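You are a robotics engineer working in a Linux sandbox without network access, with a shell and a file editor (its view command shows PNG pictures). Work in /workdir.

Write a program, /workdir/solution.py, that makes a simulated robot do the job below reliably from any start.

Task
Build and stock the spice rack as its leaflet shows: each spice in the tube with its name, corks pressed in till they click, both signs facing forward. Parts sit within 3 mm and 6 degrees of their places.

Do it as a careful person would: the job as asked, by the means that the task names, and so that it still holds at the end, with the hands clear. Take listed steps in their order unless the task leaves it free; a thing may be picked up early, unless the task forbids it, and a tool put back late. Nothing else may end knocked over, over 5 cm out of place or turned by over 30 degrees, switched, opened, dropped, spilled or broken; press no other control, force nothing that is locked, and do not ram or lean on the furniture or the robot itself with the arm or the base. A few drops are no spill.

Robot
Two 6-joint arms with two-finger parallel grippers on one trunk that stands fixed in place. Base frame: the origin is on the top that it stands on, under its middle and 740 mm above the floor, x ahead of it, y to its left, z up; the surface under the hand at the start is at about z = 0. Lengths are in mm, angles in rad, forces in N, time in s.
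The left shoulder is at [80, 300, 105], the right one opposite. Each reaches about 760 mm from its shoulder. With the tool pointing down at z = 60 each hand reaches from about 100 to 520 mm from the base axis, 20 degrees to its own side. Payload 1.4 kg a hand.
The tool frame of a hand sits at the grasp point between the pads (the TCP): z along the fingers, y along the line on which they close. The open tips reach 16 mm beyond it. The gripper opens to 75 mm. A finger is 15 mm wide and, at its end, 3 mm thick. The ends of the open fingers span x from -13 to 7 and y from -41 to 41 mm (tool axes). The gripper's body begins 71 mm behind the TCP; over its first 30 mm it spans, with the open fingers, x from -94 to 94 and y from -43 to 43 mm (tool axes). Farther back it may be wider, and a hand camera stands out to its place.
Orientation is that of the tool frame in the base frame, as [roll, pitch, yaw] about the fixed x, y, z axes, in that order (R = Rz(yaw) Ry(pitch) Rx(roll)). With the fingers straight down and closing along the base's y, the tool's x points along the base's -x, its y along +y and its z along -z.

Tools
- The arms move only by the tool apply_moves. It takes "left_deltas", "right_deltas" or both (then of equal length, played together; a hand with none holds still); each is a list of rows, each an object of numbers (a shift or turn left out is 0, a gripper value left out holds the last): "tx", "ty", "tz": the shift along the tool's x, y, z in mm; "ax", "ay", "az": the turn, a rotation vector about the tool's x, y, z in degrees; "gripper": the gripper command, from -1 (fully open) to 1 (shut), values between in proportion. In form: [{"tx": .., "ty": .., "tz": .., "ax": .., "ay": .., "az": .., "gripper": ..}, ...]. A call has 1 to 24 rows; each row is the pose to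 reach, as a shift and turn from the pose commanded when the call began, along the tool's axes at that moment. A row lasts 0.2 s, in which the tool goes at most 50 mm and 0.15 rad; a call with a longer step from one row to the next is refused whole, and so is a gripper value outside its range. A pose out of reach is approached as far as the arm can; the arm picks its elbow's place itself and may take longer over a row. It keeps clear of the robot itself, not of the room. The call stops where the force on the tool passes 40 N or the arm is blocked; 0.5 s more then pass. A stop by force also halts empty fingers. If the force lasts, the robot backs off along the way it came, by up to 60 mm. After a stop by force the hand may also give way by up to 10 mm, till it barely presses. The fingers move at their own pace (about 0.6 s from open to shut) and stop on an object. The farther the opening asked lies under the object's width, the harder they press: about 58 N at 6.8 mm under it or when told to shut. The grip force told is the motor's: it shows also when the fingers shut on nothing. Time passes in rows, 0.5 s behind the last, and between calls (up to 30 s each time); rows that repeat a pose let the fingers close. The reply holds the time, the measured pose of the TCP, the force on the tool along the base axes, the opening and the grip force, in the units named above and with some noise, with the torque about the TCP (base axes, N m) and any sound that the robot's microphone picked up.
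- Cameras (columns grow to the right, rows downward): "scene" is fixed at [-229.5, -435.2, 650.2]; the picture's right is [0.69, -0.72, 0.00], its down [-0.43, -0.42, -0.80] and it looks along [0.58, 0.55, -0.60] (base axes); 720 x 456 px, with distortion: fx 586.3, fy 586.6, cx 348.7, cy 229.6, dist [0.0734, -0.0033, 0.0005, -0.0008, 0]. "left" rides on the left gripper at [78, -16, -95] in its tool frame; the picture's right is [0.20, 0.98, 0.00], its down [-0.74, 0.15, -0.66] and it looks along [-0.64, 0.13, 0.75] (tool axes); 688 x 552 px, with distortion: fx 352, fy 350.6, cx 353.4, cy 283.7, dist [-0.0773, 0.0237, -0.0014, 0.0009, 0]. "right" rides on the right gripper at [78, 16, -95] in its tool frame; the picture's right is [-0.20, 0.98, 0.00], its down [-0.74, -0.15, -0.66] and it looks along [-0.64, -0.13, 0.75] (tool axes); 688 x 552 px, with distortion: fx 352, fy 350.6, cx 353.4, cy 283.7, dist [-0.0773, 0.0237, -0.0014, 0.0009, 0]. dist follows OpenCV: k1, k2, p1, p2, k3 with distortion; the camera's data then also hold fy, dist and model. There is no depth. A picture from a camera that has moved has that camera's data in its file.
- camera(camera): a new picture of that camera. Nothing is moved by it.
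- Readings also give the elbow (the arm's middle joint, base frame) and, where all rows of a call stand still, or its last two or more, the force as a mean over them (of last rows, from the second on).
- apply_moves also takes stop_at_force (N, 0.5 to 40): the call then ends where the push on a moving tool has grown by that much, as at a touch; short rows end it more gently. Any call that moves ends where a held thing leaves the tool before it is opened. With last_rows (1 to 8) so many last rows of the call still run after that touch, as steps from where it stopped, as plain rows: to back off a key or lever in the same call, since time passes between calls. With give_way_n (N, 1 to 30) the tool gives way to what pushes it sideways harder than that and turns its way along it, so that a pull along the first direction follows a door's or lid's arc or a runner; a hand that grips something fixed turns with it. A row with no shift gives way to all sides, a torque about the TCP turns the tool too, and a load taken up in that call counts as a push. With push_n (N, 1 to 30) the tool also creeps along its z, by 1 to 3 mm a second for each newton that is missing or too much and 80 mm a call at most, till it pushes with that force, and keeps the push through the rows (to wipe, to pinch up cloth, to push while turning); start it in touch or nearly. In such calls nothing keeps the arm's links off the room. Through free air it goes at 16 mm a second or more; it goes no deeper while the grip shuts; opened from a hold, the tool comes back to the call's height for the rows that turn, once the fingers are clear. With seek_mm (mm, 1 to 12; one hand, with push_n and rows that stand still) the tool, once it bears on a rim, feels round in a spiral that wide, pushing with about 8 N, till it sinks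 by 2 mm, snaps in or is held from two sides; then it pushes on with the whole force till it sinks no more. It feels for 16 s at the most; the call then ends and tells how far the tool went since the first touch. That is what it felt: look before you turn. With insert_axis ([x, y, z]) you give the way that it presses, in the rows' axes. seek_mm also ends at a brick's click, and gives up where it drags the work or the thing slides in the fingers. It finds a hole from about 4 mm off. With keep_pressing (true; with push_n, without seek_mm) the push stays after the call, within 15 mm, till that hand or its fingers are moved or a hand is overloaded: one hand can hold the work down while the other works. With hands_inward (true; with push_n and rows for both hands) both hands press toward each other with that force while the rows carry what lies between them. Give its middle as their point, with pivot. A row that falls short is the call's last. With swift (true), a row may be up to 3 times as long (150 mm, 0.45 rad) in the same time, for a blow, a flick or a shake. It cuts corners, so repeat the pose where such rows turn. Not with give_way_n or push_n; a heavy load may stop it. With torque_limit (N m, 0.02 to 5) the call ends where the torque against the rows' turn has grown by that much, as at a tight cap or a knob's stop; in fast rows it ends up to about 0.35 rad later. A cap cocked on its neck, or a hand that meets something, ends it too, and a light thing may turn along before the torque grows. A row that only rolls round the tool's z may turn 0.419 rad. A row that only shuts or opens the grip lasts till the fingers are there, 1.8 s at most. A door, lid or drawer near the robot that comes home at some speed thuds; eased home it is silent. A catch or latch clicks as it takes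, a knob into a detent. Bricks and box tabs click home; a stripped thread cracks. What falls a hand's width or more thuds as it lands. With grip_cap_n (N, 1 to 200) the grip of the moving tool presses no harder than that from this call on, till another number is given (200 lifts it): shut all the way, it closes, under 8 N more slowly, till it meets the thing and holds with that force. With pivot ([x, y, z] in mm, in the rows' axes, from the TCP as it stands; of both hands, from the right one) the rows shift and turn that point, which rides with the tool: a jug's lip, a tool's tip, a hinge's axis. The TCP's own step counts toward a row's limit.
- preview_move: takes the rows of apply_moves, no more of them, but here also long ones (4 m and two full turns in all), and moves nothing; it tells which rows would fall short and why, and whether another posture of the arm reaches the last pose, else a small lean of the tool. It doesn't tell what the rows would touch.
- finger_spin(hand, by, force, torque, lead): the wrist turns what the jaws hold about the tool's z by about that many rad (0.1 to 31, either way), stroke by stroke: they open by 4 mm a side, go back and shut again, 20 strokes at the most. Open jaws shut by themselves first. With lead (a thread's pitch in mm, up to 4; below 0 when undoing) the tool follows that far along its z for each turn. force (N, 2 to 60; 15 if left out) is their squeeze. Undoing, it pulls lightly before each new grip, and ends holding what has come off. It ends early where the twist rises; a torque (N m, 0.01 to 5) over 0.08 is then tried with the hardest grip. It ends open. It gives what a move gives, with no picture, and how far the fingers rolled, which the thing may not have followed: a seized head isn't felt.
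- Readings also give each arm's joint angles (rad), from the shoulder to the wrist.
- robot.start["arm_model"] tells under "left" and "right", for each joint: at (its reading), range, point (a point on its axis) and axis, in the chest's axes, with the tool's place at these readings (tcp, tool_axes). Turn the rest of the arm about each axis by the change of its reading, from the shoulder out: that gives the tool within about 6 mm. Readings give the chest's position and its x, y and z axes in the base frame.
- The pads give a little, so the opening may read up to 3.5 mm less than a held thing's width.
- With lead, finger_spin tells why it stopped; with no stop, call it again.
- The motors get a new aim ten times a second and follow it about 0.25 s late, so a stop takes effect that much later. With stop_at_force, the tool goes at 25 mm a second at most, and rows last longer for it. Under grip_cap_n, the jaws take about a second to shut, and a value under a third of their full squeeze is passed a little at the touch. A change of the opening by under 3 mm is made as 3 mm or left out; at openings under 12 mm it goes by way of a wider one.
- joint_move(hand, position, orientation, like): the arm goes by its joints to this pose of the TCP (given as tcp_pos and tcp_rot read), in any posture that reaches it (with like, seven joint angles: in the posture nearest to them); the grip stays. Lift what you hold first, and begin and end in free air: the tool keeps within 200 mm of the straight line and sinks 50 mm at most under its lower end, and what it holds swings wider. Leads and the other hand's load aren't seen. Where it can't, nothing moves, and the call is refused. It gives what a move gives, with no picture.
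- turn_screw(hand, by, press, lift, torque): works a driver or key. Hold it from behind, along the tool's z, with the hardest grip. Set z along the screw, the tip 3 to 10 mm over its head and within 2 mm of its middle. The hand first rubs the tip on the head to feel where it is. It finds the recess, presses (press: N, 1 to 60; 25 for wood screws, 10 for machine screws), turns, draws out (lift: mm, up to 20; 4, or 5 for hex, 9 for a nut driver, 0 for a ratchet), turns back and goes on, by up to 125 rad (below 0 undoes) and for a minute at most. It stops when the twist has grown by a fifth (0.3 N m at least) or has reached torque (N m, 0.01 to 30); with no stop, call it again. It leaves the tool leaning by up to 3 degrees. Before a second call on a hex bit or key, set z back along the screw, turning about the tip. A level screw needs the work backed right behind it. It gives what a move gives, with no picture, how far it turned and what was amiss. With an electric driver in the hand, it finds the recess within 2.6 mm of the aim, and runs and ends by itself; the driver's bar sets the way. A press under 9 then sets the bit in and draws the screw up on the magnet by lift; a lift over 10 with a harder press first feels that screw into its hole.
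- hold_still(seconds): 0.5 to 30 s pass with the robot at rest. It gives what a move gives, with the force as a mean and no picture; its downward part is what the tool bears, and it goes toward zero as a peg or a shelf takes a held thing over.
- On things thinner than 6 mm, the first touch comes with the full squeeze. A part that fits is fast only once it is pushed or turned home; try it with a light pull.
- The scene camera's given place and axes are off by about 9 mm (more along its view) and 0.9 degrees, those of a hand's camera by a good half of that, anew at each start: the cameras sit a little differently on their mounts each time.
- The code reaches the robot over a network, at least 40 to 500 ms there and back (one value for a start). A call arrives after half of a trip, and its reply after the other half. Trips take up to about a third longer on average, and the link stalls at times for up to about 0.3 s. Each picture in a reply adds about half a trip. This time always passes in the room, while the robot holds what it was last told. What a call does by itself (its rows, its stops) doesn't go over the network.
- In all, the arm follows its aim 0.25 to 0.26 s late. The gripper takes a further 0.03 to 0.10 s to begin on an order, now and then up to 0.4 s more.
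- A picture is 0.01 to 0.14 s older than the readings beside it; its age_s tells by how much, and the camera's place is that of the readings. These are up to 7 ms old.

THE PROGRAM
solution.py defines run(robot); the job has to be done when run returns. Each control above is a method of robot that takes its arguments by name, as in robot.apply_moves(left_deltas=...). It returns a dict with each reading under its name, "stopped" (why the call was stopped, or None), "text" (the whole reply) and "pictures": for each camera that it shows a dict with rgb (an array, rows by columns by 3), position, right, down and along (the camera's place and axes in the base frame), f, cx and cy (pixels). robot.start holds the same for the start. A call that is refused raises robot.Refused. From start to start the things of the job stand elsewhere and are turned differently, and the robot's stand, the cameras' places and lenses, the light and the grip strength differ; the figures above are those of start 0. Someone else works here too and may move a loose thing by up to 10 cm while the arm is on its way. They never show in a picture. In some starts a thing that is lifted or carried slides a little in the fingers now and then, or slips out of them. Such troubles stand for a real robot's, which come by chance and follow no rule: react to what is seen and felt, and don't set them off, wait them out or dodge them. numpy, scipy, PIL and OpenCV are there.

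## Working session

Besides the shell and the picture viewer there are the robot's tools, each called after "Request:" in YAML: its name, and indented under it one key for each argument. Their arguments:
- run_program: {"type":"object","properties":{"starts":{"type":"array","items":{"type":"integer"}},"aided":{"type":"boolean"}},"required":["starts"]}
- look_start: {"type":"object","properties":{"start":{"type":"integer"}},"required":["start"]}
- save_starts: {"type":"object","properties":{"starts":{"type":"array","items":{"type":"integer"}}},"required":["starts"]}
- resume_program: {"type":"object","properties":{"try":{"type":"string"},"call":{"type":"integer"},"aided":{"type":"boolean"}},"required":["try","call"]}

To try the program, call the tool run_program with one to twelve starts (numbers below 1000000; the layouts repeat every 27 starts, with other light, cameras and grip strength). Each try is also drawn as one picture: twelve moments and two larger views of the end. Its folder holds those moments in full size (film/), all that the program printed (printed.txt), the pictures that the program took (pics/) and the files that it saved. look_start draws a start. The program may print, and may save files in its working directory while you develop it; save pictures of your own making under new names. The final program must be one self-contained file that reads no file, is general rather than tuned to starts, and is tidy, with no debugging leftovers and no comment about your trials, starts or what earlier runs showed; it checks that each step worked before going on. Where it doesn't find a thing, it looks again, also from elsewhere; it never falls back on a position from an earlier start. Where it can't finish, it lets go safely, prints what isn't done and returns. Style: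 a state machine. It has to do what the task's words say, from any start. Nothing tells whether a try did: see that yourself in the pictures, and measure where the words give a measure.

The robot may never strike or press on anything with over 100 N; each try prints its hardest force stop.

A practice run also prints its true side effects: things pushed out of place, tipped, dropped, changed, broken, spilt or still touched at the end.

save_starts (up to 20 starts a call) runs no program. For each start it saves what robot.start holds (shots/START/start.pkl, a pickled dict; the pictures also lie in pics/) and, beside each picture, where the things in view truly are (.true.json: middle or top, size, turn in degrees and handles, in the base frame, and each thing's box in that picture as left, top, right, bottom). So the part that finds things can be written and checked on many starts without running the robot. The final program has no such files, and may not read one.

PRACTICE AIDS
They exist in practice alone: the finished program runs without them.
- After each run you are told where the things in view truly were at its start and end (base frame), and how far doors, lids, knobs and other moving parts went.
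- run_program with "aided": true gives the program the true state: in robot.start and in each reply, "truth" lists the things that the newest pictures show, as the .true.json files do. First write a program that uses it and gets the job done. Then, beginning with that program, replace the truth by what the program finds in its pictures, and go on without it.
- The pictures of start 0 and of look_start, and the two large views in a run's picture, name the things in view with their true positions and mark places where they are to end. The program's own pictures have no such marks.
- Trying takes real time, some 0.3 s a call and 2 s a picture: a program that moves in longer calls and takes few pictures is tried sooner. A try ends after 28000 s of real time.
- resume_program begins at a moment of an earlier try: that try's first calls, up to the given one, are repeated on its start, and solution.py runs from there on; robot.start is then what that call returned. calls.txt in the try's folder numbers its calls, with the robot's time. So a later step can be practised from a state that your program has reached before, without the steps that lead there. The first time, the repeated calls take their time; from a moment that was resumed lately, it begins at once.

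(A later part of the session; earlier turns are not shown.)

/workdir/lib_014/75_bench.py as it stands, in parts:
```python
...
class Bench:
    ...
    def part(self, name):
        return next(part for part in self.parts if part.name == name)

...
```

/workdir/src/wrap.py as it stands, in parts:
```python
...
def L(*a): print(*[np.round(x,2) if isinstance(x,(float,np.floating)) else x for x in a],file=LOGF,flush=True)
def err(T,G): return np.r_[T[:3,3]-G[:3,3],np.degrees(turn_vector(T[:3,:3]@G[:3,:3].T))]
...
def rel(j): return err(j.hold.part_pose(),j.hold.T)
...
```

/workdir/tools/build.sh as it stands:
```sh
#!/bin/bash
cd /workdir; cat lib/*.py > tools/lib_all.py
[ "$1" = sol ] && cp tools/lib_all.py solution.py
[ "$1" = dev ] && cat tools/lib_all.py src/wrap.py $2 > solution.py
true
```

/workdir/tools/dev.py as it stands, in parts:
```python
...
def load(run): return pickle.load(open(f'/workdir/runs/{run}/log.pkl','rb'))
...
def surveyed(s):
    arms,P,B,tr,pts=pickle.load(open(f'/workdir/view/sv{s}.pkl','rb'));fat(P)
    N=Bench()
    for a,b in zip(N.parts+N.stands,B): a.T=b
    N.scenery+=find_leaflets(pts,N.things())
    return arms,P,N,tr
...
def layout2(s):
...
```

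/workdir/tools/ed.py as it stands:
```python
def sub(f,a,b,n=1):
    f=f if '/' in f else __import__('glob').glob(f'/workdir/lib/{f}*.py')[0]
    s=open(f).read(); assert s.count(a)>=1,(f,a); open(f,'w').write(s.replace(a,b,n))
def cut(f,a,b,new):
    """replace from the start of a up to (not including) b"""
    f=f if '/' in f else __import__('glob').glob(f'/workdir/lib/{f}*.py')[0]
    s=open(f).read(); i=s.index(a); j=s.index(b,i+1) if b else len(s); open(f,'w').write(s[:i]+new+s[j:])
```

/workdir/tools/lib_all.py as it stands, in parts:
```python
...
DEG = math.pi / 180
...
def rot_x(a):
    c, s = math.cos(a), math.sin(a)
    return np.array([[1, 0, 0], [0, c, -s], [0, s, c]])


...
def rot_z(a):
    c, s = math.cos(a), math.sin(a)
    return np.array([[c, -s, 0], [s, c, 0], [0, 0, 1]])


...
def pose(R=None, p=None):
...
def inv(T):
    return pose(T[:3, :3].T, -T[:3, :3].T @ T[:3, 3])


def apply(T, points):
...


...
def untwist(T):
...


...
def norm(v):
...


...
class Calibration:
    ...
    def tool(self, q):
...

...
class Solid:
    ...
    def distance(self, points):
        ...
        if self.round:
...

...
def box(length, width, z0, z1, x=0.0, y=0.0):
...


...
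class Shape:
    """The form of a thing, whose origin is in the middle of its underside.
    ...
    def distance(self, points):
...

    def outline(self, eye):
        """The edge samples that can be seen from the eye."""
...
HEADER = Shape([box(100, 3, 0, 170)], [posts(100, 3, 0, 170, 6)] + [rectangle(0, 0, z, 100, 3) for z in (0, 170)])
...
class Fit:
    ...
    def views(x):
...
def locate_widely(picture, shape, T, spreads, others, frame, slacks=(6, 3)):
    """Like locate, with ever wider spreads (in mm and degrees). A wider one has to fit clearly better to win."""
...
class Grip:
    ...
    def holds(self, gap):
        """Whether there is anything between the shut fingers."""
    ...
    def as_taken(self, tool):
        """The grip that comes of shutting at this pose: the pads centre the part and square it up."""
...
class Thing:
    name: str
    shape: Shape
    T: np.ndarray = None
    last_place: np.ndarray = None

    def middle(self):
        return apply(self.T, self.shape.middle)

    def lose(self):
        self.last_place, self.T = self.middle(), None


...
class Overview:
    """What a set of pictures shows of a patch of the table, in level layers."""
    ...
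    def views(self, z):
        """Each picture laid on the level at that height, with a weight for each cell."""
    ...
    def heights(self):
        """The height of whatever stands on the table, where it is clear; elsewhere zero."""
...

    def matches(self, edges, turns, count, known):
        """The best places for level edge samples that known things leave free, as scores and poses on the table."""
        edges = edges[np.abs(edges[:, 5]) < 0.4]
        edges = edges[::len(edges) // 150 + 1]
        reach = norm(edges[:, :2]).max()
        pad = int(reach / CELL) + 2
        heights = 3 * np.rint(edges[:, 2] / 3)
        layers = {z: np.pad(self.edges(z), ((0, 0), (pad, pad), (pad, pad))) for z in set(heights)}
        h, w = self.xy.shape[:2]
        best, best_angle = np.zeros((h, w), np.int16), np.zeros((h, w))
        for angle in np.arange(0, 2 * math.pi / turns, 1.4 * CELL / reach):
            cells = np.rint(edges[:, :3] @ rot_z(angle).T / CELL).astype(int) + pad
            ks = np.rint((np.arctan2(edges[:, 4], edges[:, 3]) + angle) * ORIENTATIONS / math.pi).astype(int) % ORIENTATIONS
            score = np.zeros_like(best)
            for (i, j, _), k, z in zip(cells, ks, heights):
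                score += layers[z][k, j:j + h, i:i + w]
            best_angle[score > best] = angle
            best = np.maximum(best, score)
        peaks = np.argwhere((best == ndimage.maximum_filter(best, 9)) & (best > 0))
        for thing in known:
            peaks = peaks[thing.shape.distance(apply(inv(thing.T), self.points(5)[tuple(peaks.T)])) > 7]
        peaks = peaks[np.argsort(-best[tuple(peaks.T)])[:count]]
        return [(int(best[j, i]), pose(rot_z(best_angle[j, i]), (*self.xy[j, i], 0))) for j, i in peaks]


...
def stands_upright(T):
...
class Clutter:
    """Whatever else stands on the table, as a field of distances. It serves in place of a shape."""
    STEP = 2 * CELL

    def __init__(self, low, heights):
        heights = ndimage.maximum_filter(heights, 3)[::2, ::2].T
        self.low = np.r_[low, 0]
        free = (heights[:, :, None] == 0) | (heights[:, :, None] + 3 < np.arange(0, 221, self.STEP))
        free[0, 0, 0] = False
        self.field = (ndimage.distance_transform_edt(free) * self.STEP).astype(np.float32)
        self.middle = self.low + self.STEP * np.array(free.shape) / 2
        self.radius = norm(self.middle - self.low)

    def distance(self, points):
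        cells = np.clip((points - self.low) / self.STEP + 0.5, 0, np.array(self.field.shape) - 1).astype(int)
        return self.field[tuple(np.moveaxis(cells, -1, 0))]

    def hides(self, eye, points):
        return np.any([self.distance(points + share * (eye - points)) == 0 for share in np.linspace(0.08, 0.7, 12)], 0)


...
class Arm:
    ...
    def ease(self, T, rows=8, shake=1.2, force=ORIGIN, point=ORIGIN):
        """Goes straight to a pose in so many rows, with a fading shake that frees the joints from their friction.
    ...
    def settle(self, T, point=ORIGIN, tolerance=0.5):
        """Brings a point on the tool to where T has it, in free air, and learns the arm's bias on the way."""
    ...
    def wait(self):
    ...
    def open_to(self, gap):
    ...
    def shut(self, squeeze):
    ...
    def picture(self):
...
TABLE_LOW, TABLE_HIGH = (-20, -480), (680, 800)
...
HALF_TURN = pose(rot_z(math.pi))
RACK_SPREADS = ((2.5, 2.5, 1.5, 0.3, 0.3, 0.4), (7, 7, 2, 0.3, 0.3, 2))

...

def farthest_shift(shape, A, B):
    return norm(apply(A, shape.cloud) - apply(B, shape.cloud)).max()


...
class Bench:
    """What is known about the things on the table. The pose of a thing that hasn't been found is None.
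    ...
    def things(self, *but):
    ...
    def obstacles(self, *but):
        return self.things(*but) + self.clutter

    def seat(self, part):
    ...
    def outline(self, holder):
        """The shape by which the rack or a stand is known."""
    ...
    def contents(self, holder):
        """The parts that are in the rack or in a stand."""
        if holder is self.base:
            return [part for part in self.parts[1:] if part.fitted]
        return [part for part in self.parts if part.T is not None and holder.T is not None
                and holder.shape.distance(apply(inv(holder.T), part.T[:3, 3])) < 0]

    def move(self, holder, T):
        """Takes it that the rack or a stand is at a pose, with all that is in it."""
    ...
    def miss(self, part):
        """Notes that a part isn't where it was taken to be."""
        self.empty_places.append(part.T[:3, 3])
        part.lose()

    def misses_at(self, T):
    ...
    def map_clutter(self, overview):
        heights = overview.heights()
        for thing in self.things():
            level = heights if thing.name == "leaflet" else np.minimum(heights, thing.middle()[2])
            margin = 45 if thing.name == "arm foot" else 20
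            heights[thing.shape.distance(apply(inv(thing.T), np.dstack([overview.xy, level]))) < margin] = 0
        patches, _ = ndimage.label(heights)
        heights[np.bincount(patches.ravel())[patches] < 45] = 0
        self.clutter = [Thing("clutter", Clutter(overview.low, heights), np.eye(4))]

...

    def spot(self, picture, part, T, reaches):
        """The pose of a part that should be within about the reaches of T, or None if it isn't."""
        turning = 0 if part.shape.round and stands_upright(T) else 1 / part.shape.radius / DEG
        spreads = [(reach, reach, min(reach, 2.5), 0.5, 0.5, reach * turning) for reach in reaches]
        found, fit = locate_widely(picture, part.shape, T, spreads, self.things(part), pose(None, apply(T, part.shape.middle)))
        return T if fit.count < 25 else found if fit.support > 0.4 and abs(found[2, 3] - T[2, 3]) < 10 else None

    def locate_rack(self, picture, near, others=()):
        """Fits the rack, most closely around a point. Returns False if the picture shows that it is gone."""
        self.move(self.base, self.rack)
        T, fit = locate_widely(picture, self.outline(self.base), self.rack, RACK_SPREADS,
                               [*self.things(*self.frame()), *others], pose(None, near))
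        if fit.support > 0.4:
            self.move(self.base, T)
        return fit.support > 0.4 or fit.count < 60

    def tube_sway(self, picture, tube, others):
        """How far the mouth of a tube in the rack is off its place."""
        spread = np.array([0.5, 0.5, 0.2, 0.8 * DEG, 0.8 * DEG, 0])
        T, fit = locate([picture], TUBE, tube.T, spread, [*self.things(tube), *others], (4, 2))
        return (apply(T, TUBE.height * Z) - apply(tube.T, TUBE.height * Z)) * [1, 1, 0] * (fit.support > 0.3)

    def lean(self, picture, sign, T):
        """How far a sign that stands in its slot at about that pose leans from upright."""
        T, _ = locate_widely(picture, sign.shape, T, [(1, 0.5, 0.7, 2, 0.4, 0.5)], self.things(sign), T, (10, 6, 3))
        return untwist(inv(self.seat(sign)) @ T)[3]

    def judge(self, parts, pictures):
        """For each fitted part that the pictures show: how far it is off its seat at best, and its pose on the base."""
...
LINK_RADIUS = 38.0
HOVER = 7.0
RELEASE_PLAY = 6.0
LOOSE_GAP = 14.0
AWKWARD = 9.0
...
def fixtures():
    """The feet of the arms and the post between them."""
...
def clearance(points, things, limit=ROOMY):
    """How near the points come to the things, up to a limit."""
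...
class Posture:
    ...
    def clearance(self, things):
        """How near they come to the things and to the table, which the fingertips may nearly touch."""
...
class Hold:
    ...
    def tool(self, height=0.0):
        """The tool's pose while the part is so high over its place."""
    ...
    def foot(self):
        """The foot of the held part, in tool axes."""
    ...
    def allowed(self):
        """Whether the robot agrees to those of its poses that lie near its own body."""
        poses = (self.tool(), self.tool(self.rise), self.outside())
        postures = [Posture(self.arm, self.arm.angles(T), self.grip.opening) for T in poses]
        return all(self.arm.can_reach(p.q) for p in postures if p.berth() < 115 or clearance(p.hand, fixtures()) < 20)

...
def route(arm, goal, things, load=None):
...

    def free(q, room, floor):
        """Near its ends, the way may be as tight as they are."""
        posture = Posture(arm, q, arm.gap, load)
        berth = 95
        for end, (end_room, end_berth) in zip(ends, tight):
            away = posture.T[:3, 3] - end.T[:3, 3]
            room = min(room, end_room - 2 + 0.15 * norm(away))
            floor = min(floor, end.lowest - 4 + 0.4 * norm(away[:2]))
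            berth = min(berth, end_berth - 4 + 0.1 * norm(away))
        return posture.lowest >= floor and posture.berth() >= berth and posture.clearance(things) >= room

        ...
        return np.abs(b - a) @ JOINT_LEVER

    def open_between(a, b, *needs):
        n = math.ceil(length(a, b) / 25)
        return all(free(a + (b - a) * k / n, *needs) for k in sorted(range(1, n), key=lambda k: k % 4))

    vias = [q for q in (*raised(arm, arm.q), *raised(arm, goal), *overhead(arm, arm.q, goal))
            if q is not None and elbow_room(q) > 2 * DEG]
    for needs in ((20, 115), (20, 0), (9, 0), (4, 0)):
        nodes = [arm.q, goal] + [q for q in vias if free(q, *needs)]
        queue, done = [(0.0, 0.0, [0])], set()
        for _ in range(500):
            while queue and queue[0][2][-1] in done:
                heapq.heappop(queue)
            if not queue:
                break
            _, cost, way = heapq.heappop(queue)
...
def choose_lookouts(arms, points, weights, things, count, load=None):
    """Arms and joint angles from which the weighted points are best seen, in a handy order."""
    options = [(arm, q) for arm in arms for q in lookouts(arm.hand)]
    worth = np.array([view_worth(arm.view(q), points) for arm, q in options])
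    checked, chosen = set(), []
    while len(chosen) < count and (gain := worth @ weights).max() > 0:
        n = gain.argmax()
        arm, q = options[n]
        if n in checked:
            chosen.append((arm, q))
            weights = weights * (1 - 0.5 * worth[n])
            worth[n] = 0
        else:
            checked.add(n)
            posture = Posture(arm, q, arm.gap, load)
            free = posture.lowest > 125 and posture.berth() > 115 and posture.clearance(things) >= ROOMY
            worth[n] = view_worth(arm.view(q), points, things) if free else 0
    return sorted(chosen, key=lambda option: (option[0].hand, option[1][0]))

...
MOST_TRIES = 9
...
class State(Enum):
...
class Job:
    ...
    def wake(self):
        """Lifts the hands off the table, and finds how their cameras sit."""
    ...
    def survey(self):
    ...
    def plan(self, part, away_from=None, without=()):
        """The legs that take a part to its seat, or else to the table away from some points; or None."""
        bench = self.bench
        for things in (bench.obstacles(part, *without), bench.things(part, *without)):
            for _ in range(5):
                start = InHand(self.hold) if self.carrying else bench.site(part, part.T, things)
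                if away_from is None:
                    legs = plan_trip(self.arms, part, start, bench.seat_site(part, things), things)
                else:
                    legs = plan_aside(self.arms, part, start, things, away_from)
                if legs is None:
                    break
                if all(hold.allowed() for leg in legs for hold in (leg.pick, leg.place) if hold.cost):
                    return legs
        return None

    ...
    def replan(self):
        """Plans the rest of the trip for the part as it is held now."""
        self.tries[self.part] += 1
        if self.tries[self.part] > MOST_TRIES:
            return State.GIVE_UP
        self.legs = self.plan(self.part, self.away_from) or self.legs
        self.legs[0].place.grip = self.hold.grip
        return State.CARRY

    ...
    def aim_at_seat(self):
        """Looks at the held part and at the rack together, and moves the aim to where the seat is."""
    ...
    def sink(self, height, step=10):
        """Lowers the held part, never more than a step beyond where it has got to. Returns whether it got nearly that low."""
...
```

```bash
cd /workdir && sed -n 1,145p lib/30_shapes.py | grep -n -i -E "^def |^class |HEADER|CARD|PRICE|BASE" ; cat tools/plans.py; cat tools/clut.py; grep -n "def " tools/dev.py; cat tools/ed.py
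```

```text
7:def line(a, b, step=4.0):
13:def circle(x, y, z, radius, step=3.0):
18:def rectangle(x, y, z, length, width, corner=0.0, step=4.0):
24:def posts(length, width, z0, z1, step=4.0):
29:class Solid:
62:def box(length, width, z0, z1, x=0.0, y=0.0):
66:def cylinder(diameter, z0, z1):
70:class Shape:
113:BASE = Shape([box(216, 92, 0, 22)],
138:HEADER = Shape([box(100, 3, 0, 170)], [posts(100, 3, 0, 170, 6)] + [rectangle(0, 0, z, 100, 3) for z in (0, 170)])
139:PRICE = Shape([box(60, 3, 0, 36)], [posts(60, 3, 0, 36, 2.5)] + [rectangle(0, 0, z, 60, 3, 0, 3) for z in (0, 36)])
140:CARD_STAND = Shape([box(120, 180, 0, 18), box(106, 16, 18, 40, y=69)],
from dev import *
def tl(h): return '%s%d'%(h.arm.hand[0],round(math.degrees(math.acos(-h.tool()[2,2]))))
for s in map(int,sys.argv[1:]):
    arms,P,B,tr=layout2(s);o='';t0=time.time();base=B.base
    if base.T[1,0]>0: base.T=base.T@pose(rot_z(math.pi))
    for p in B.parts[1:]:
        goal=shifted(base.T@p.seat,p.kind.drop*Z)
        if p.T is None: p.T=base.T@p.seat;continue
        for oth in (B.obstacles(p),B.things(p)):
            t1=time.time()
            a=Site(p,p.T,oth);b=Site(p,goal,[t for t in oth if t is not p.host or t.kind is not TUBE_KIND],p.kind.entry-p.kind.drop+HOVER)
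            legs=plan_trip(arms,p,a,b,oth)
            if not legs: o+=' %s:NONE(%d,%d;%d,%d)'%(p.name[:5],*p.T[:2,3],*(sum(h.cost<1e9 for h in x.holds.values()) for x in (a,b)));continue
            elif len(legs)>1 or legs[0].cost>(8 if p.step==7 else 6): o+=' %s:'%p.name[:5]+'+'.join('%s(%.1f,%.1f)'%(tl(l.pick),l.pick.cost,l.place.cost) for l in legs)+'[%.0fs]'%(time.time()-t1)
            break
        p.T=base.T@p.seat
    print(s,'%.0fs'%(time.time()-t0),o,flush=True)
from dev import *
for run in sys.argv[1:]:
    arms,P,tr=run_survey(run);B=Bench()
    keep={}
    old=Clutter.__init__
    def init(s,low,h): keep['h']=h;old(s,low,h)
    Clutter.__init__=init
    B.learn(P);Clutter.__init__=old
    slim(P)
    for p in P: p.__dict__.pop('smooth',None)
    pickle.dump((arms,P,B,tr,keep['h']),open(f'/workdir/view/ln_{run}.pkl','wb'))
8:def load(run): return pickle.load(open(f'/workdir/runs/{run}/log.pkl','rb'))
9:def tcp(r,h): return pose(Rotation.from_euler('xyz',r[h+'_tcp_rot']).as_matrix(), r[h+'_tcp_pos'])
10:def shots(run):
16:def truth(run):
22:def calibrated(run,verbose=False):
50:def things(run):
55:def virtual(p,c,size,n=400):
59:    def to(Q):
62:def true_pose(t):
64:def view_of(p,shape,T,spread):
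68:def draw(im,uv,col=(0,255,0),k=1):
70:def ang(r,h='left'):
72:def rectify(p,F,ext,res):
75:def ruled(im,ext,res,step=10):
86:def is_named(p,t): return t['name'] in NAMES and (p.name.startswith('cork') if t['name']=='cork stopper' else p.name.endswith(NAMES[t['name']]) and not p.name.startswith('cork'))
87:def world_from_truth(th):
98:    def __init__(self,s): self.start=pickle.load(open(f'/workdir/shots/{s}/start.pkl','rb'))
99:def leaflets_for(s):
106:def layout(s):
110:def unpack(o):
113:def raw_survey(s):
129:def slim(P):
131:def fat(P):
133:def surveyed(s):
139:def off(p,tr,T=None):
144:def layout2(s):
154:def why(arm,T,way,gap,things):
163:def diag(arm,part,site):
168:def run_state(run,n=None):
176:def run_pic(run,n,arms):
182:def trace(run):
190:def run_survey(run):
def sub(f,a,b,n=1):
    f=f if '/' in f else __import__('glob').glob(f'/workdir/lib/{f}*.py')[0]
    s=open(f).read(); assert s.count(a)>=1,(f,a); open(f,'w').write(s.replace(a,b,n))
def cut(f,a,b,new):
    """replace from the start of a up to (not including) b"""
    f=f if '/' in f else __import__('glob').glob(f'/workdir/lib/{f}*.py')[0]
    s=open(f).read(); i=s.index(a); j=s.index(b,i+1) if b else len(s); open(f,'w').write(s[:i]+new+s[j:])
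```

```bash
cd /workdir && cp -r lib lib_019 && sed -n 70,145p lib/30_shapes.py && sed -n 128,153p tools/dev.py && sed -n 168,200p tools/dev.py && tools/par tools/plans.py 0 1 2 3 4 5 6 7 8 9 10 11 12 13 14 15 16 19 21 23 2>&1 | sort -n | cut -c1-260
```

```text
class Shape:
    """The form of a thing, whose origin is in the middle of its underside.

    Its skin is where its colour is read, and its screens are those of its solids that can't be seen through.
    """

    def __init__(self, solids, edges=(), skin=None, screens=None):
        self.solids = solids
        self.screens = screens or solids
        self.edges = np.vstack([np.zeros((0, 6)), *edges])
        self.cloud = np.vstack([s.surface() for s in solids])
        self.skin = self.cloud if skin is None else np.vstack(skin)[:, :3]
        self.height = self.cloud[:, 2].max()
        self.middle = (self.cloud.min(0) + self.cloud.max(0)) / 2
        self.radius = norm(self.cloud - self.middle).max()
        self.round = solids[0].round

    def blocks(self, eye, points, margin):
        return np.any([s.blocks(eye, points, margin) for s in self.solids], 0)

    def hides(self, eye, points):
        return np.any([s.blocks(eye, points, 0.3) for s in self.screens], 0)

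    def distance(self, points):
        return np.min([s.distance(points) for s in self.solids], 0)

    def outline(self, eye):
        """The edge samples that can be seen from the eye."""
        rows = [self.edges]
        for s in self.solids[:1] if self.round else ():
            turn_away = math.acos(min(1.0, s.half[0] / max(norm(eye[:2]), 1e-6)))
            for a in math.atan2(eye[1], eye[0]) + np.array([-turn_away, turn_away]):
                p = s.centre + s.half[0] * np.array([math.cos(a), math.sin(a), 0])
                rows.append(line(p - s.half[2] * Z, p + s.half[2] * Z, 3.0))
        rows = np.vstack(rows)
        return rows[~self.blocks(eye, rows[:, :3], -0.25)]


MORTISE_X = 90.0
SOCKET_X = (-52.0, 0.0, 52.0)
SLOT_Y = 35.0
BAND = (36.5, 58.3)

BASE = Shape([box(216, 92, 0, 22)],
             [rectangle(0, 0, 22, 216, 92, 6, 6), rectangle(0, 0, 0, 216, 92, 6, 10)]
             + [rectangle(x, 0, 22, 13, 31, 1, 3) for x in (-MORTISE_X, MORTISE_X)]
             + [circle(x, 0, 22, 14.5) for x in SOCKET_X]
             + [line((-half, y + side, 22), (half, y + side, 22), 6)
                for half, y in ((49, SLOT_Y), (29, -SLOT_Y)) for side in (-1.8, 1.8)])
RAIL = Shape([box(216, 48, 0, 12)],
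             [rectangle(0, 0, 12, 216, 48, 6, 6), rectangle(0, 0, 0, 216, 48, 6, 10)]
             + [rectangle(x, 0, 12, 13, 31, 1, 3) for x in (-MORTISE_X, MORTISE_X)]
             + [circle(x, 0, 12, 15) for x in SOCKET_X])
UPRIGHT = Shape([box(12, 46, 11, 59), box(11.6, 30, 0, 70)],
                [posts(12, 46, 12, 58, 3), posts(12, 30, 60, 69, 3), posts(12, 30, 2, 10, 3), rectangle(0, 0, 70, 11, 29, 1, 2.5),
                 rectangle(0, 0, 1, 11, 29, 1, 2.5), rectangle(0, 0, 11, 12, 46, 0, 3)]
                + [line((-6, y, 59), (6, y, 59), 2.5) for y in (-23, 23)]
                + [line((x, 16 * s, 59), (x, 23 * s, 59), 2.5) for x in (-6, 6) for s in (-1, 1)])
TUBE = Shape([cylinder(28, 1.5, 105), cylinder(24, 0, 1.5)],
             [circle(0, 0, z, 14.1, 1.5) for z in BAND] + [circle(0, 0, z, 14) for z in (1.5, 105)] + [circle(0, 0, 105.3, 12)],
             [circle(0, 0, z, 14.1) for z in (39.5, 41.5, 53.5, 55.5)], [cylinder(28, *BAND)])
CORK = Shape([cylinder(29.8, 10.5, 23.4), cylinder(20, 0, 10.5), cylinder(26.6, 23.4, 25)],
             [circle(0, 0, z, radius, 1.7) for z, radius in ((25, 13.55), (23.4, 15), (10.5, 14.7), (0, 10))],
             [circle(0, 0, z, 15) for z in (15, 20)] + [circle(0, 0, 25, 8)])
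BARK, STALK, PODS = (Shape([cylinder(2 * radius, 0, length)],
                           [circle(0, 0, z, radius, 2) for z in (0, length)] + [circle(0, 0, z, 5.8, 2) for z in ties],
                           [circle(0, 0, z, radius) for z in (28, 34, 40, 46, 52, 72, 77)])
                     for radius, length, ties in ((6, 80, ()), (6, 84, ()), (5.3, 84, (18.5, 21.5, 60.5, 63.5))))
HEADER = Shape([box(100, 3, 0, 170)], [posts(100, 3, 0, 170, 6)] + [rectangle(0, 0, z, 100, 3) for z in (0, 170)])
PRICE = Shape([box(60, 3, 0, 36)], [posts(60, 3, 0, 36, 2.5)] + [rectangle(0, 0, z, 60, 3, 0, 3) for z in (0, 36)])
CARD_STAND = Shape([box(120, 180, 0, 18), box(106, 16, 18, 40, y=69)],
                   [rectangle(0, 0, 18, 120, 180, 9, 5), rectangle(0, 0, 0, 120, 180, 9, 8)])
FILLING_STAND = Shape([box(112, 250, 0, 18)],
                      [rectangle(0, 0, 18, 112, 250, 9, 6), rectangle(0, 0, 0, 112, 250, 9, 10)]
                      + [circle(-30, y, 18, 14.5) for y in (-90, 0, 90)])

    return list(arms.values()),P,list({(t['name'],tuple(t['centre'])):t for t in tr if 'size' in t}.values())
def slim(P):
    for p in P: p.clear=None
def fat(P):
    for p in P: p.__dict__.pop('smooth',None)
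def surveyed(s):
    arms,P,B,tr,pts=pickle.load(open(f'/workdir/view/sv{s}.pkl','rb'));fat(P)
    N=Bench()
    for a,b in zip(N.parts+N.stands,B): a.T=b
    N.scenery+=find_leaflets(pts,N.things())
    return arms,P,N,tr
def off(p,tr,T=None):
    T=p.T if T is None else T
    c=[true_pose(t) for t in tr if is_named(p,t)]
    if T is None or not c: return np.full(3,np.nan)
    return min((T[:3,3]-x[:3,3] for x in c),key=norm)
def layout2(s):
    arms,P,B,tr=surveyed(s);f=f'/workdir/view/cl{s}.pkl'
    for a in arms: a.barred=[];a.shunned=[];a.calibration=Calibration(a.hand,np.eye(4))
    base,parts,st=world_from_truth(tr)
    for p,q in zip(B.parts,[base]+parts):
        if p.step in (4,6): p.T=q.T
    if not os.path.exists(f):
        B.map_clutter(Overview(P,TABLE_LOW,TABLE_HIGH));pickle.dump(B.clutter,open(f,'wb'))
    B.clutter=pickle.load(open(f,'rb'))
    return arms,P,B,tr
def run_state(run,n=None):
    fs=sorted(glob.glob(f'/workdir/runs/{run}/pd/*.state'),key=lambda f:int(f.split('/')[-1][:-6]))
    f=fs[0] if n is None else [f for f in fs if int(f.split('/')[-1][:-6])<=n][-1]
    A,T,S=pickle.load(open(f,'rb'));arms=[Arm(FakeRobot(0),h) for h in SIDE];B=Bench()
    for a,(c,q,aim,bias) in zip(arms,A): a.calibration.__dict__.update(c);a.q,a.aim,a.bias=q,aim,bias
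    for t,(x,f,l) in zip(B.parts+B.stands,T): t.T,t.fitted,t.last_place=x,f,l
    B.scenery+=[Thing('leaflet',Shape([Solid(c,h,False)]),x) for c,h,x in S]
    return arms,B
def run_pic(run,n,arms):
    d=pickle.load(open(f'/workdir/runs/{run}/pd/%03d.pkl'%n,'rb'));h,gap=pickle.load(open(f'/workdir/runs/{run}/pd/%03d.gap'%n,'rb'))
    ns=sorted(int(f.split('/')[-1][:-4]) for f in glob.glob(f'/workdir/runs/{run}/pd/*.pkl'))
    fs=sorted((f for f in glob.glob(f'/workdir/runs/{run}/pics/*.png') if '/000_' not in f),key=lambda f:int(f.split('/')[-1].split('_')[0]))
    d['rgb']=np.array(Image.open(fs[ns.index(n)]).convert('RGB'));assert h in fs[ns.index(n)].split('/')[-1]
    p=Picture(d,[a for a in arms if a.hand==h][0].calibration,gap);p.truth=d['truth'] or [];return p
def trace(run):
    """[(state, part name, call of picture)]"""
    out=[];st=None
    for l in open(f'/workdir/runs/{run}/trace.txt'):
        w=l.split()
        if l[0].isupper() and len(w)>3 and w[1][0]=='#': st=(w[0],' '.join(itertools.takewhile(lambda x:x.isalpha(),w[4:])))
        elif w[:1]==['pic']: out.append((*st,int(w[1])))
    return out
def run_survey(run):
    """arms with mounts and the uncalibrated survey pictures of a dev run"""
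    D=f'/workdir/runs/{run}';ns=sorted(int(f.split('/')[-1][:-4]) for f in glob.glob(D+'/pd/*.pkl'))
    fs=sorted((f for f in glob.glob(D+'/pics/*.png') if '/000_' not in f),key=lambda f:int(f.split('/')[-1].split('_')[0]))
    arms={h:Arm(FakeRobot(0),h) for h in SIDE};S=[];tr=[]
    for n,f in list(zip(ns,fs)):
        d=pickle.load(open(D+'/pd/%03d.pkl'%n,'rb'));d['rgb']=np.array(Image.open(f).convert('RGB'));h='left' if 'left' in f.split('/')[-1] else 'right'
        g=pickle.load(open(D+'/pd/%03d.gap'%n,'rb'))[1] if os.path.exists(D+'/pd/%03d.gap'%n) else None
        S.append((h,d,g));tr+=d['truth'] or []
        if sum(s[2] is not None for s in S)==24: break
    for h,a in arms.items():
0 10s  heade:l40(5.2,1.6)[1s]
1 12s 
2 11s  green:r76(1.4,1.6)[1s]
3 12s  heade:l0(3.6,4.5)[1s]
4 14s  heade:r50(2.3,1.9)[1s]
5 12s  price:l50(2.9,5.3)[0s] heade:l10(2.7,3.9)[1s]
6 11s  heade:l0(3.5,3.6)[1s]
7 10s 
8 14s 
9 13s  top r:l14(6.1,0.6)[0s]
10 8s 
11 14s  heade:r70(0.5,8.0)[5s]
12 13s 
13 13s 
14 11s  heade:l20(2.3,4.6)[1s]
15 15s  top r:r42(4.2,0.5)[0s]
16 11s  cork :l0(6.2,1.9)[1s] price:l50(5.0,3.4)[0s] heade:l0(3.0,3.5)[1s]
19 16s  top r:l35(6.1,0.6)[0s]
21 13s 
23 11s  heade:l0(3.4,4.0)[1s]
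```

```bash
cd /workdir && cat > /tmp/e1.py <<'EOF'
from ed import *
# halo and ghosts
sub('30','''PRICE = Shape(''','''HEADER_HALO = Shape([box(108, 12, 40, 174)])
PRICE = Shape(''')
sub('60','''    last_place: np.ndarray = None

    def middle(self):
        return apply(self.T, self.shape.middle)

    def lose(self):
        self.last_place, self.T = self.middle(), None
''','''    last_pose: np.ndarray = None
    last_place: np.ndarray = None

    def middle(self):
        return apply(self.T, self.shape.middle)

    def lose(self):
        self.last_place, self.last_pose, self.T = self.middle(), self.T, None
''')
sub('75','''        return self.things(*but) + self.clutter
''','''        """The things, and what is better kept clear of as well: clutter, a lost part's last pose, the tall sign's sway."""
        parts = [part for part in self.parts if part not in but]
        ghosts = [Thing(part.name, part.shape, part.last_pose) for part in parts if part.T is None and part.last_pose is not None]
        halos = [Thing(part.name, HEADER_HALO, part.T) for part in parts if part.T is not None and part.shape is HEADER]
        return self.things(*but) + self.clutter + ghosts + halos
''')
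sub('90','''        part.lose()
        self.carrying, self.way_back''','''        part.T = part.last_pose = None
        self.carrying, self.way_back''')
# spot
cut('75','    def spot(self','    def tube_sway','''    def spot(self, picture, part, T, reaches):
        """The pose of a part that should be within about the reaches of T, or None if it isn't.

        A sign shows too little of itself from the side, so it is found by the block that it stands in.
        """
        frame, spreads = pose(None, apply(T, part.shape.middle)), level_spreads(part.shape, T, reaches)
        for holder in (self.base, *self.stands) if part.kind.cant else ():
            if holder.T is not None and holder.shape.distance(on_holder := apply(inv(holder.T), T[:3, 3])) < 0:
                was = holder.T
                self.locate_holder(picture, holder, T[:3, 3], level_spreads(holder.shape, was, reaches))
                frame = T = holder.T @ inv(was) @ T
                spreads = SIGN_SPREADS
        found, fit = locate_widely(picture, part.shape, T, spreads, self.things(part), frame)
        return T if fit.count < 25 else found if fit.support > 0.4 and abs(found[2, 3] - T[2, 3]) < 10 else None

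    def locate_holder(self, picture, holder, near, spreads, others=()):
        """Fits the rack or a stand, most closely around a point. Returns False if the picture shows that it is gone."""
        others = [*self.things(*(self.frame() if holder is self.base else [holder])), *others]
        T, fit = locate_widely(picture, self.outline(holder), holder.T, spreads, others, pose(None, near))
        if fit.support > 0.4:
            self.move(holder, T)
        return fit.support > 0.4 or fit.count < 60

    def locate_rack(self, picture, near, others=()):
        self.move(self.base, self.rack)
        return self.locate_holder(picture, self.base, near, RACK_SPREADS, others)

''')
sub('75',"holder.shape.distance(on_holder := apply(inv(holder.T), T[:3, 3])) < 0","holder.holds(T)")
sub('75','''        return [part for part in self.parts if part.T is not None and holder.T is not None
                and holder.shape.distance(apply(inv(holder.T), part.T[:3, 3])) < 0]''','''        return [part for part in self.parts if part.T is not None and holder.holds(part.T)]''')
sub('75',"if holder.T is not None and holder.holds(T):","if holder.holds(T):")
sub('60','''    def lose(self):''','''    def holds(self, T):
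        """Whether a thing at that pose has its foot in this one."""
        return self.T is not None and self.shape.distance(apply(inv(self.T), T[:3, 3])) < 0

    def lose(self):''')
sub('75','''def farthest_shift(''','''def level_spreads(shape, T, reaches):
    """The spreads for a thing that rests on the level, within about each of the reaches of a pose."""
    turning = 0 if shape.round and stands_upright(T) else 1 / shape.radius / DEG
    return [(reach, reach, min(reach, 2.5), 0.5, 0.5, reach * turning) for reach in reaches]


def farthest_shift(''')
sub('75','''RACK_SPREADS =''','''SIGN_SPREADS = ((0.7, 0.5, 0.7, 0.7, 0.3, 0.4), (1.5, 0.5, 0.7, 3, 0.4, 0.5))
RACK_SPREADS =''')
# previews
sub('80',"clearance(p.hand, fixtures()) < 20)","clearance(p.hand, fixtures(), 45) < 45)")
sub('90',"for _ in range(5):\n                start","for _ in range(10):\n                start")
# routes
sub('80',"def free(q, room, floor):","def free(q, room, floor, slope):")
sub('80',"end.lowest - 4 + 0.4 * norm(away[:2])","end.lowest - 4 + slope * norm(away[:2])")
sub('80',"((20, 115), (20, 0), (9, 0), (4, 0))","((20, CRUISE, 1.5), (9, CRUISE, 1.5), (20, 115, 0.4), (20, 0, 0), (9, 0, 0), (4, 0, 0))")
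sub('80',"posture.lowest > 125","posture.lowest > CRUISE")
sub('80',"HOVER = 7.0\n","HOVER = 7.0\nCRUISE = 150.0\n")
sub('65','''    """Whatever else stands on the table, as a field of distances. It serves in place of a shape."""''','''    """Whatever else stands on the table, as a field of distances. It serves in place of a shape.

    Thin tops don't show in the heights, so the room over anything counts as tight.
    """''')
sub('65','''        self.field = (ndimage.distance_transform_edt(free) * self.STEP).astype(np.float32)
''','''        beside = ndimage.distance_transform_edt(free[:, :, 0])[:, :, None] * self.STEP
        over = np.hypot(np.maximum(beside - 15, 0), np.maximum(levels - 140, 0))
        self.field = np.minimum(ndimage.distance_transform_edt(free) * self.STEP, 10 + over).astype(np.float32)
''')
sub('65','''        free = (heights[:, :, None] == 0) | (heights[:, :, None] + 3 < np.arange(0, 221, self.STEP))
''','''        levels = np.arange(0, 221, self.STEP)
        free = (heights[:, :, None] == 0) | (heights[:, :, None] + 3 < levels)
''')
EOF
tools/py /tmp/e1.py && rm -f view/cl*.pkl && tools/build.sh && tools/par tools/plans.py 0 1 2 3 4 5 6 7 8 9 10 11 12 13 14 15 16 19 21 23 2>&1 | sort -n | cut -c1-260
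```

```text
0 12s  heade:l40(5.2,1.6)[1s]
1 14s  left :l48(3.0,1.1)[0s]
2 11s  green:r76(1.4,1.6)[1s]
3 12s  heade:l0(3.6,4.5)[1s]
4 15s  heade:r50(2.5,1.9)[1s]
5 11s  price:l50(2.9,5.3)[0s] heade:l10(2.7,3.9)[1s]
6 11s  heade:l0(3.5,3.6)[1s]
7 14s  cork :r7(2.7,0.4)+l14(0.2,0.3)[6s] heade:r50(4.3,1.1)[1s]
8 13s 
9 13s  top r:l14(6.1,0.6)[0s]
10 9s 
11 14s  heade:l10(2.9,5.5)[5s]
12 13s 
13 14s 
14 11s  heade:l20(2.3,4.6)[1s]
15 14s  top r:r42(4.2,0.5)[0s]
16 11s  cork :l0(6.2,1.9)[1s] price:l50(5.0,3.4)[0s] heade:l0(3.0,3.5)[1s]
19 15s  top r:l35(6.1,0.6)[0s]
21 12s 
23 10s  heade:l0(3.4,4.0)[1s]
```

```bash
cd /workdir && cat > tools/bare.py <<'EOF'
from dev import *
ims=[]
for s in sys.argv[1:]:
    if '_' in s: arms,P,B,tr,h=pickle.load(open(f'/workdir/view/ln_{s}.pkl','rb'))
    else: arms,P,B,tr=surveyed(int(s))
    t=time.time()
    O=Overview(P,TABLE_LOW,TABLE_HIGH)
    V=[np.where(w[...,None]>0,np.log(im+20),np.nan).astype(np.float16) for im,w in O.views(0)]
    import warnings;warnings.simplefilter('ignore')
    M=np.nanmedian(np.array(V),0).astype(np.float32)
    seen=~np.isnan(M[...,0])
    C=np.nan_to_num(M[...,1:]-M[...,:1])
    usual=np.median(C[seen],0)
    d=norm(C-usual)*seen
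    top=np.nan_to_num(np.exp(M)-20).clip(0,255).astype(np.uint8)
    dv=cv2.applyColorMap((d*500).clip(0,255).astype(np.uint8),cv2.COLORMAP_JET)
    print(s,'%.1fs'%(time.time()-t),usual.round(2),np.percentile(d[seen],[50,75,90]).round(2).tolist())
    ims.append(np.vstack([np.rot90(top[...,::-1])[:,::-1],np.rot90(dv)[:,::-1]]))
while len(ims)%3: ims.append(ims[0]*0)
cv2.imwrite('/workdir/view/a.png',np.vstack([np.hstack(ims[i:i+3]) for i in range(0,len(ims),3)]))
EOF
tools/py tools/bare.py 019_start46 019_start53 1 4 9 12
```

```text
019_start46 1.0s [-0.19 -0.48] [0.25, 0.31, 0.4]
019_start53 0.7s [-0.15 -0.43] [0.25, 0.28, 0.4]
1 0.7s [-0.17 -0.46] [0.23, 0.37, 0.4]
4 0.8s [-0.15 -0.43] [0.25, 0.34, 0.38]
9 0.7s [-0.2  -0.51] [0.16, 0.31, 0.35]
12 0.7s [-0.15 -0.41] [0.26, 0.3, 0.39]
```

View /workdir/view/a.png

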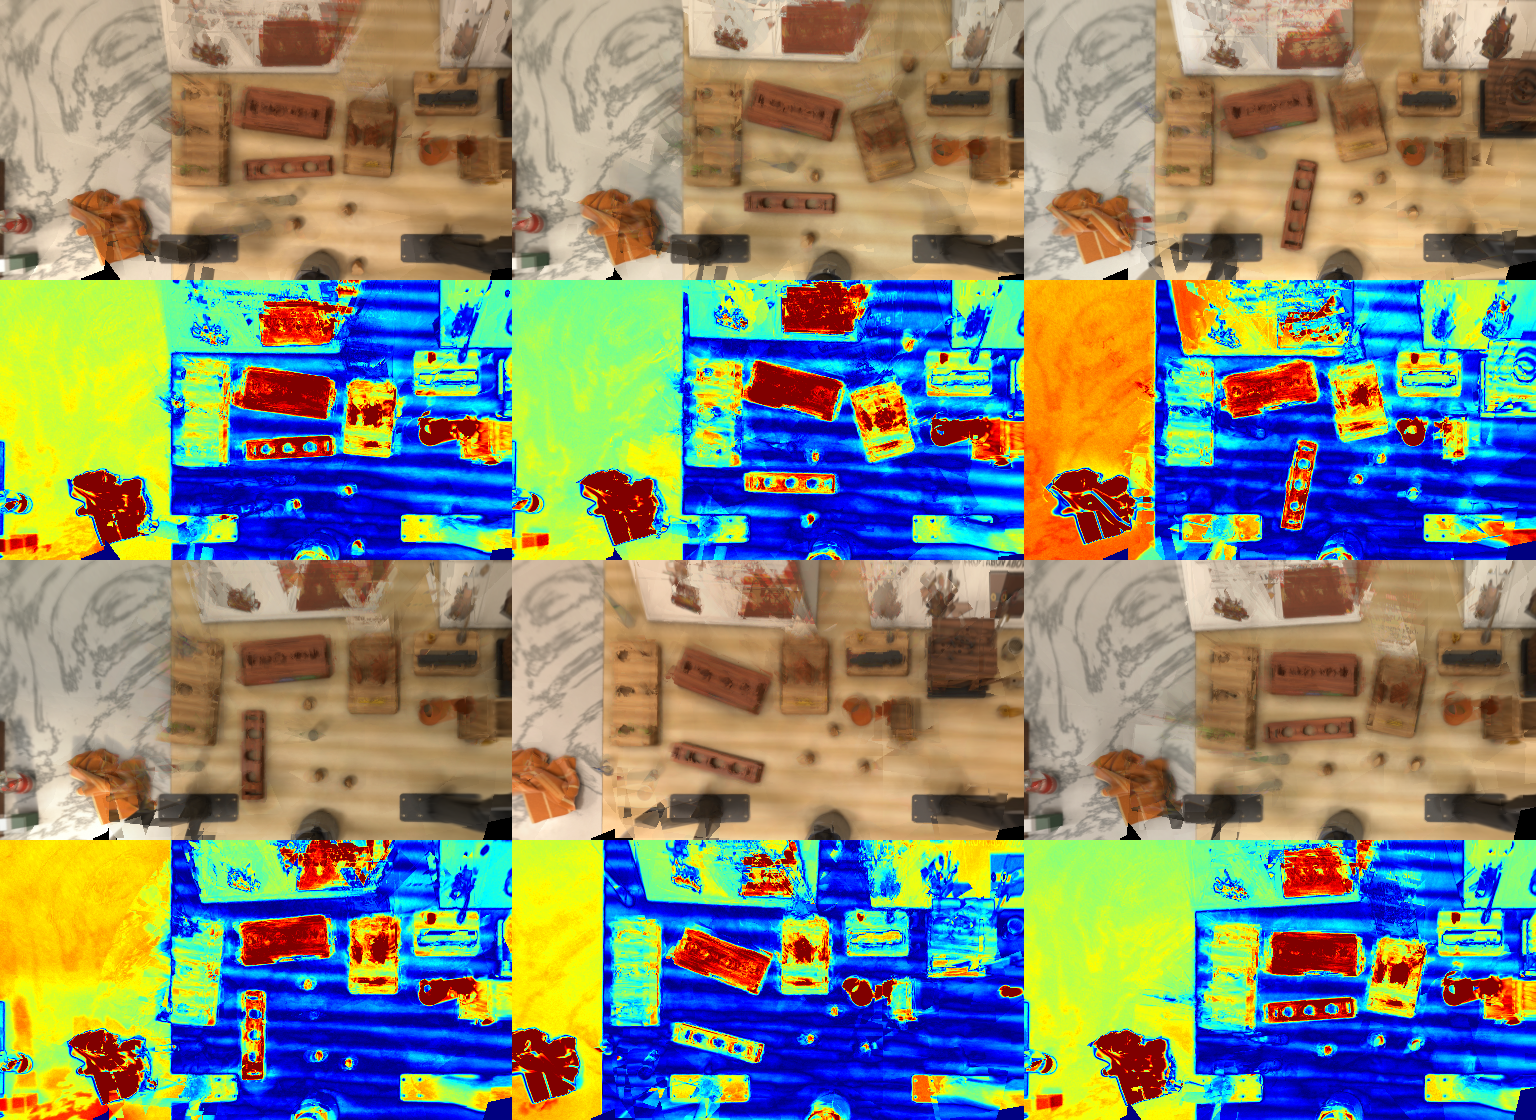

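```bash
cd /workdir && cat > /tmp/e2.py <<'EOF'
from ed import *
sub('65','''    def matches(self''','''    def coloured(self):
        """Where most pictures show something that is more strongly coloured than the table."""
        views = [(np.ptp(np.log(image + 20), axis=2), weight > 0) for image, weight in self.views(0)]
        usual = np.median(np.concatenate([depth[seen] for depth, seen in views]))
        return sum(((depth > usual + 0.25) - 0.6) * seen for depth, seen in views) > 0

    def matches(self''')
sub('75',"heights = overview.heights()\n","heights = np.maximum(overview.heights(), 18 * overview.coloured())\n")
EOF
tools/py /tmp/e2.py; cat > tools/bare.py <<'EOF'
from dev import *
ims=[]
keep={}
old=Clutter.__init__
def init(s,low,h): keep['h']=h;old(s,low,h)
Clutter.__init__=init
for s in sys.argv[1:]:
    if '_' in s:
        arms,P,B0,tr,h=pickle.load(open(f'/workdir/view/ln_{s}.pkl','rb'));B=Bench();B.scenery=B0.scenery
        for a,b in zip(B.parts+B.stands,B0.parts+B0.stands): a.T=b.T
    else: arms,P,B,tr=layout2(int(s))
    O=Overview(P,TABLE_LOW,TABLE_HIGH);B.map_clutter(O);h=keep['h']
    V=list(O.views(0));top=(sum(im*w[...,None] for im,w in V)/(sum(w for _,w in V)[...,None]+1e-3)).astype(np.uint8)[...,::-1].copy()
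    col=cv2.applyColorMap((h*1.7).clip(0,255).astype(np.uint8),cv2.COLORMAP_JET);top[h>0]=col[h>0]
    ims.append(np.rot90(top)[:,::-1])
while len(ims)%3: ims.append(ims[0]*0)
cv2.imwrite('/workdir/view/a.png',np.vstack([np.hstack(ims[i:i+3]) for i in range(0,len(ims),3)]))
EOF
tools/py tools/bare.py 019_start46 019_start53 1 4 9 12 7 16 19
```

```text
(no output)
```

View /workdir/view/a.png

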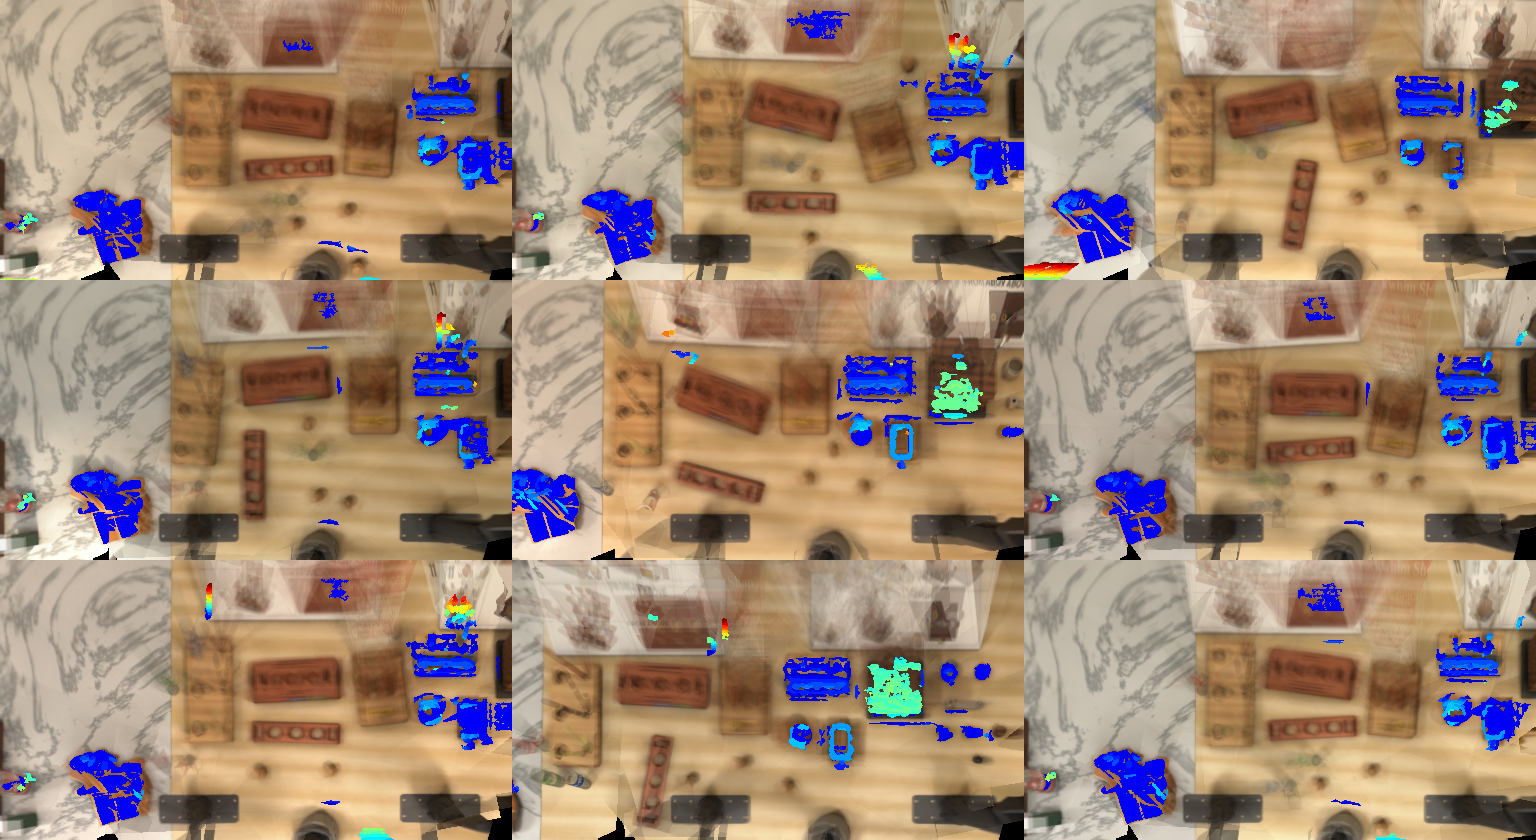

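```bash
cd /workdir && cat > /tmp/e3.py <<'EOF'
from ed import *
sub('90','''        self.tries[self.part] += 1
        if self.tries[self.part] > MOST_TRIES:''','''        self.tries[self.part] += 1 / 3
        if self.tries[self.part] > MOST_TRIES:''')
EOF
tools/py /tmp/e3.py; cat > src/hb.py <<'EOF'

def true_off(job,cam=None):
    job.arm.picture()
    tr=ST.get('truth') or []
    for t in tr: TRUTH[t['name']]=t
    h=[t for t in tr if t['name']=='header sign'];b=TRUTH.get('rack base')
    if not h or b is None: return np.full(3,np.nan)
    R=rot_z(math.atan2(job.bench.rack[1,0],job.bench.rack[0,0]))
    return (np.array(h[0]['centre'])-b['centre'])@R-[0,35,84]
def HOOK(job):
    job.wake();job.survey()
    for t in ST.get('truth') or []: TRUTH[t['name']]=t
    b=job.bench;header=b.parts[-1];b.base.fitted=True
    for p in b.parts[1:-1]: p.step+=10
    b.parts.sort(key=lambda p:p.step)
    state=State.CHOOSE
    while state is not State.BALANCE:
        try: state=getattr(job,state.name.lower())()
        except Trouble as e: state=State.RECOVER
    arm,hold=job.arm,job.hold
    L('GRIP',untwist(hold.grip.tool))
    rng=np.random.default_rng(1)
    def at(lean,dy=0,dz=0): return standing@pose(rot_x(lean*DEG),(0,dy,dz))@hold.grip.tool
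    def opened():
        arm.open_to(34);arm.wait()
    def v0(): arm.ease(at(0),8,.9)
    def v1(): arm.ease(at(0,0,-1.5),8,.6)
    def v2():
        arm.ease(at(-3,-2,1),8,.6);arm.ease(at(-3,-2),8,.6,-3*Z,hold.foot());arm.ease(at(.3,-.5),10,.6,-3*Z,hold.foot());arm.ease(arm.T,8,.6)
    def v3():
        arm.ease(at(-1.5,-3.5,0),8,.9)
    def v4():
        arm.ease(at(0),8,.9);arm.open_to(16);arm.shut(2)
    def v5():
        arm.ease(at(0),8,.9);arm.open_to(16);arm.wait();arm.ease(at(-3.5),8,.5);arm.ease(at(1.5+6.5/gz/DEG-1),12,.3)
    for k in range(24):
        v=(v0,v1,v2,v3,v4,v5)[k%6]
        standing=pose(hold.T[:3,:3],hold.T[:3,3]);gz=hold.grip.tool[2,3]
        v();r=rel(job);tool=err(arm.T,at(0));opened();o=true_off(job)
        L('TRIAL',v.__name__,'true',o,'tool',np.r_[tool[:3]@hold.T[:3,:3],tool[3:]@hold.T[:3,:3]],'#%d'%NC[0])
        arm.settle(at(0),tolerance=1.0)
        arm.shut(200);hold.grip=hold.grip.as_taken(inv(standing)@arm.T)
        hold.nudge=np.array([0,rng.uniform(-1,1),0])
        arm.ease(hold.tool(4));job.aim_at_seat();job.sink(-2)
        arm.ease(arm.T,10,.6,-4*Z,hold.foot());arm.ease(arm.T,8,.6);job.aim_at_seat()
    raise SystemExit
EOF
tools/build.sh dev src/hb.py && sed -n 22,26p tools/dev.py >/dev/null; python - <<'EOF'
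import json,glob
d=json.load(open(glob.glob('/workdir/shots/0/pics/*left.true.json')[0]))
print(str(d)[:600])
EOF
```

```text
{'time_s': 0.0, 'things': [{'name': 'rack base', 'centre': [405.0, 62.0, 11.0], 'size': [216.0, 92.0, 22.0], 'yaw': -81.0, 'tilt': 0, 'foot_top_z': [0.0, 22.0], 'box': [-4, 6, 171, 201]}, {'name': 'top rail', 'centre': [188.0, 114.0, 6.0], 'size': [216.0, 48.0, 12.0], 'yaw': 159.0, 'tilt': 0, 'foot_top_z': [0.0, 12.0]}, {'name': 'rack upright', 'centre': [339.0, -115.0, 42.0], 'size': [12.0, 46.0, 71.0], 'yaw': -82.0, 'tilt': 0, 'foot_top_z': [7.0, 78.0]}, {'name': 'rack upright', 'centre': [346.0, -171.0, 42.0], 'size': [12.0, 46.0, 71.0], 'yaw': -82.0, 'tilt': 0, 'foot_top_z': [7.0, 78.0]}, 
```

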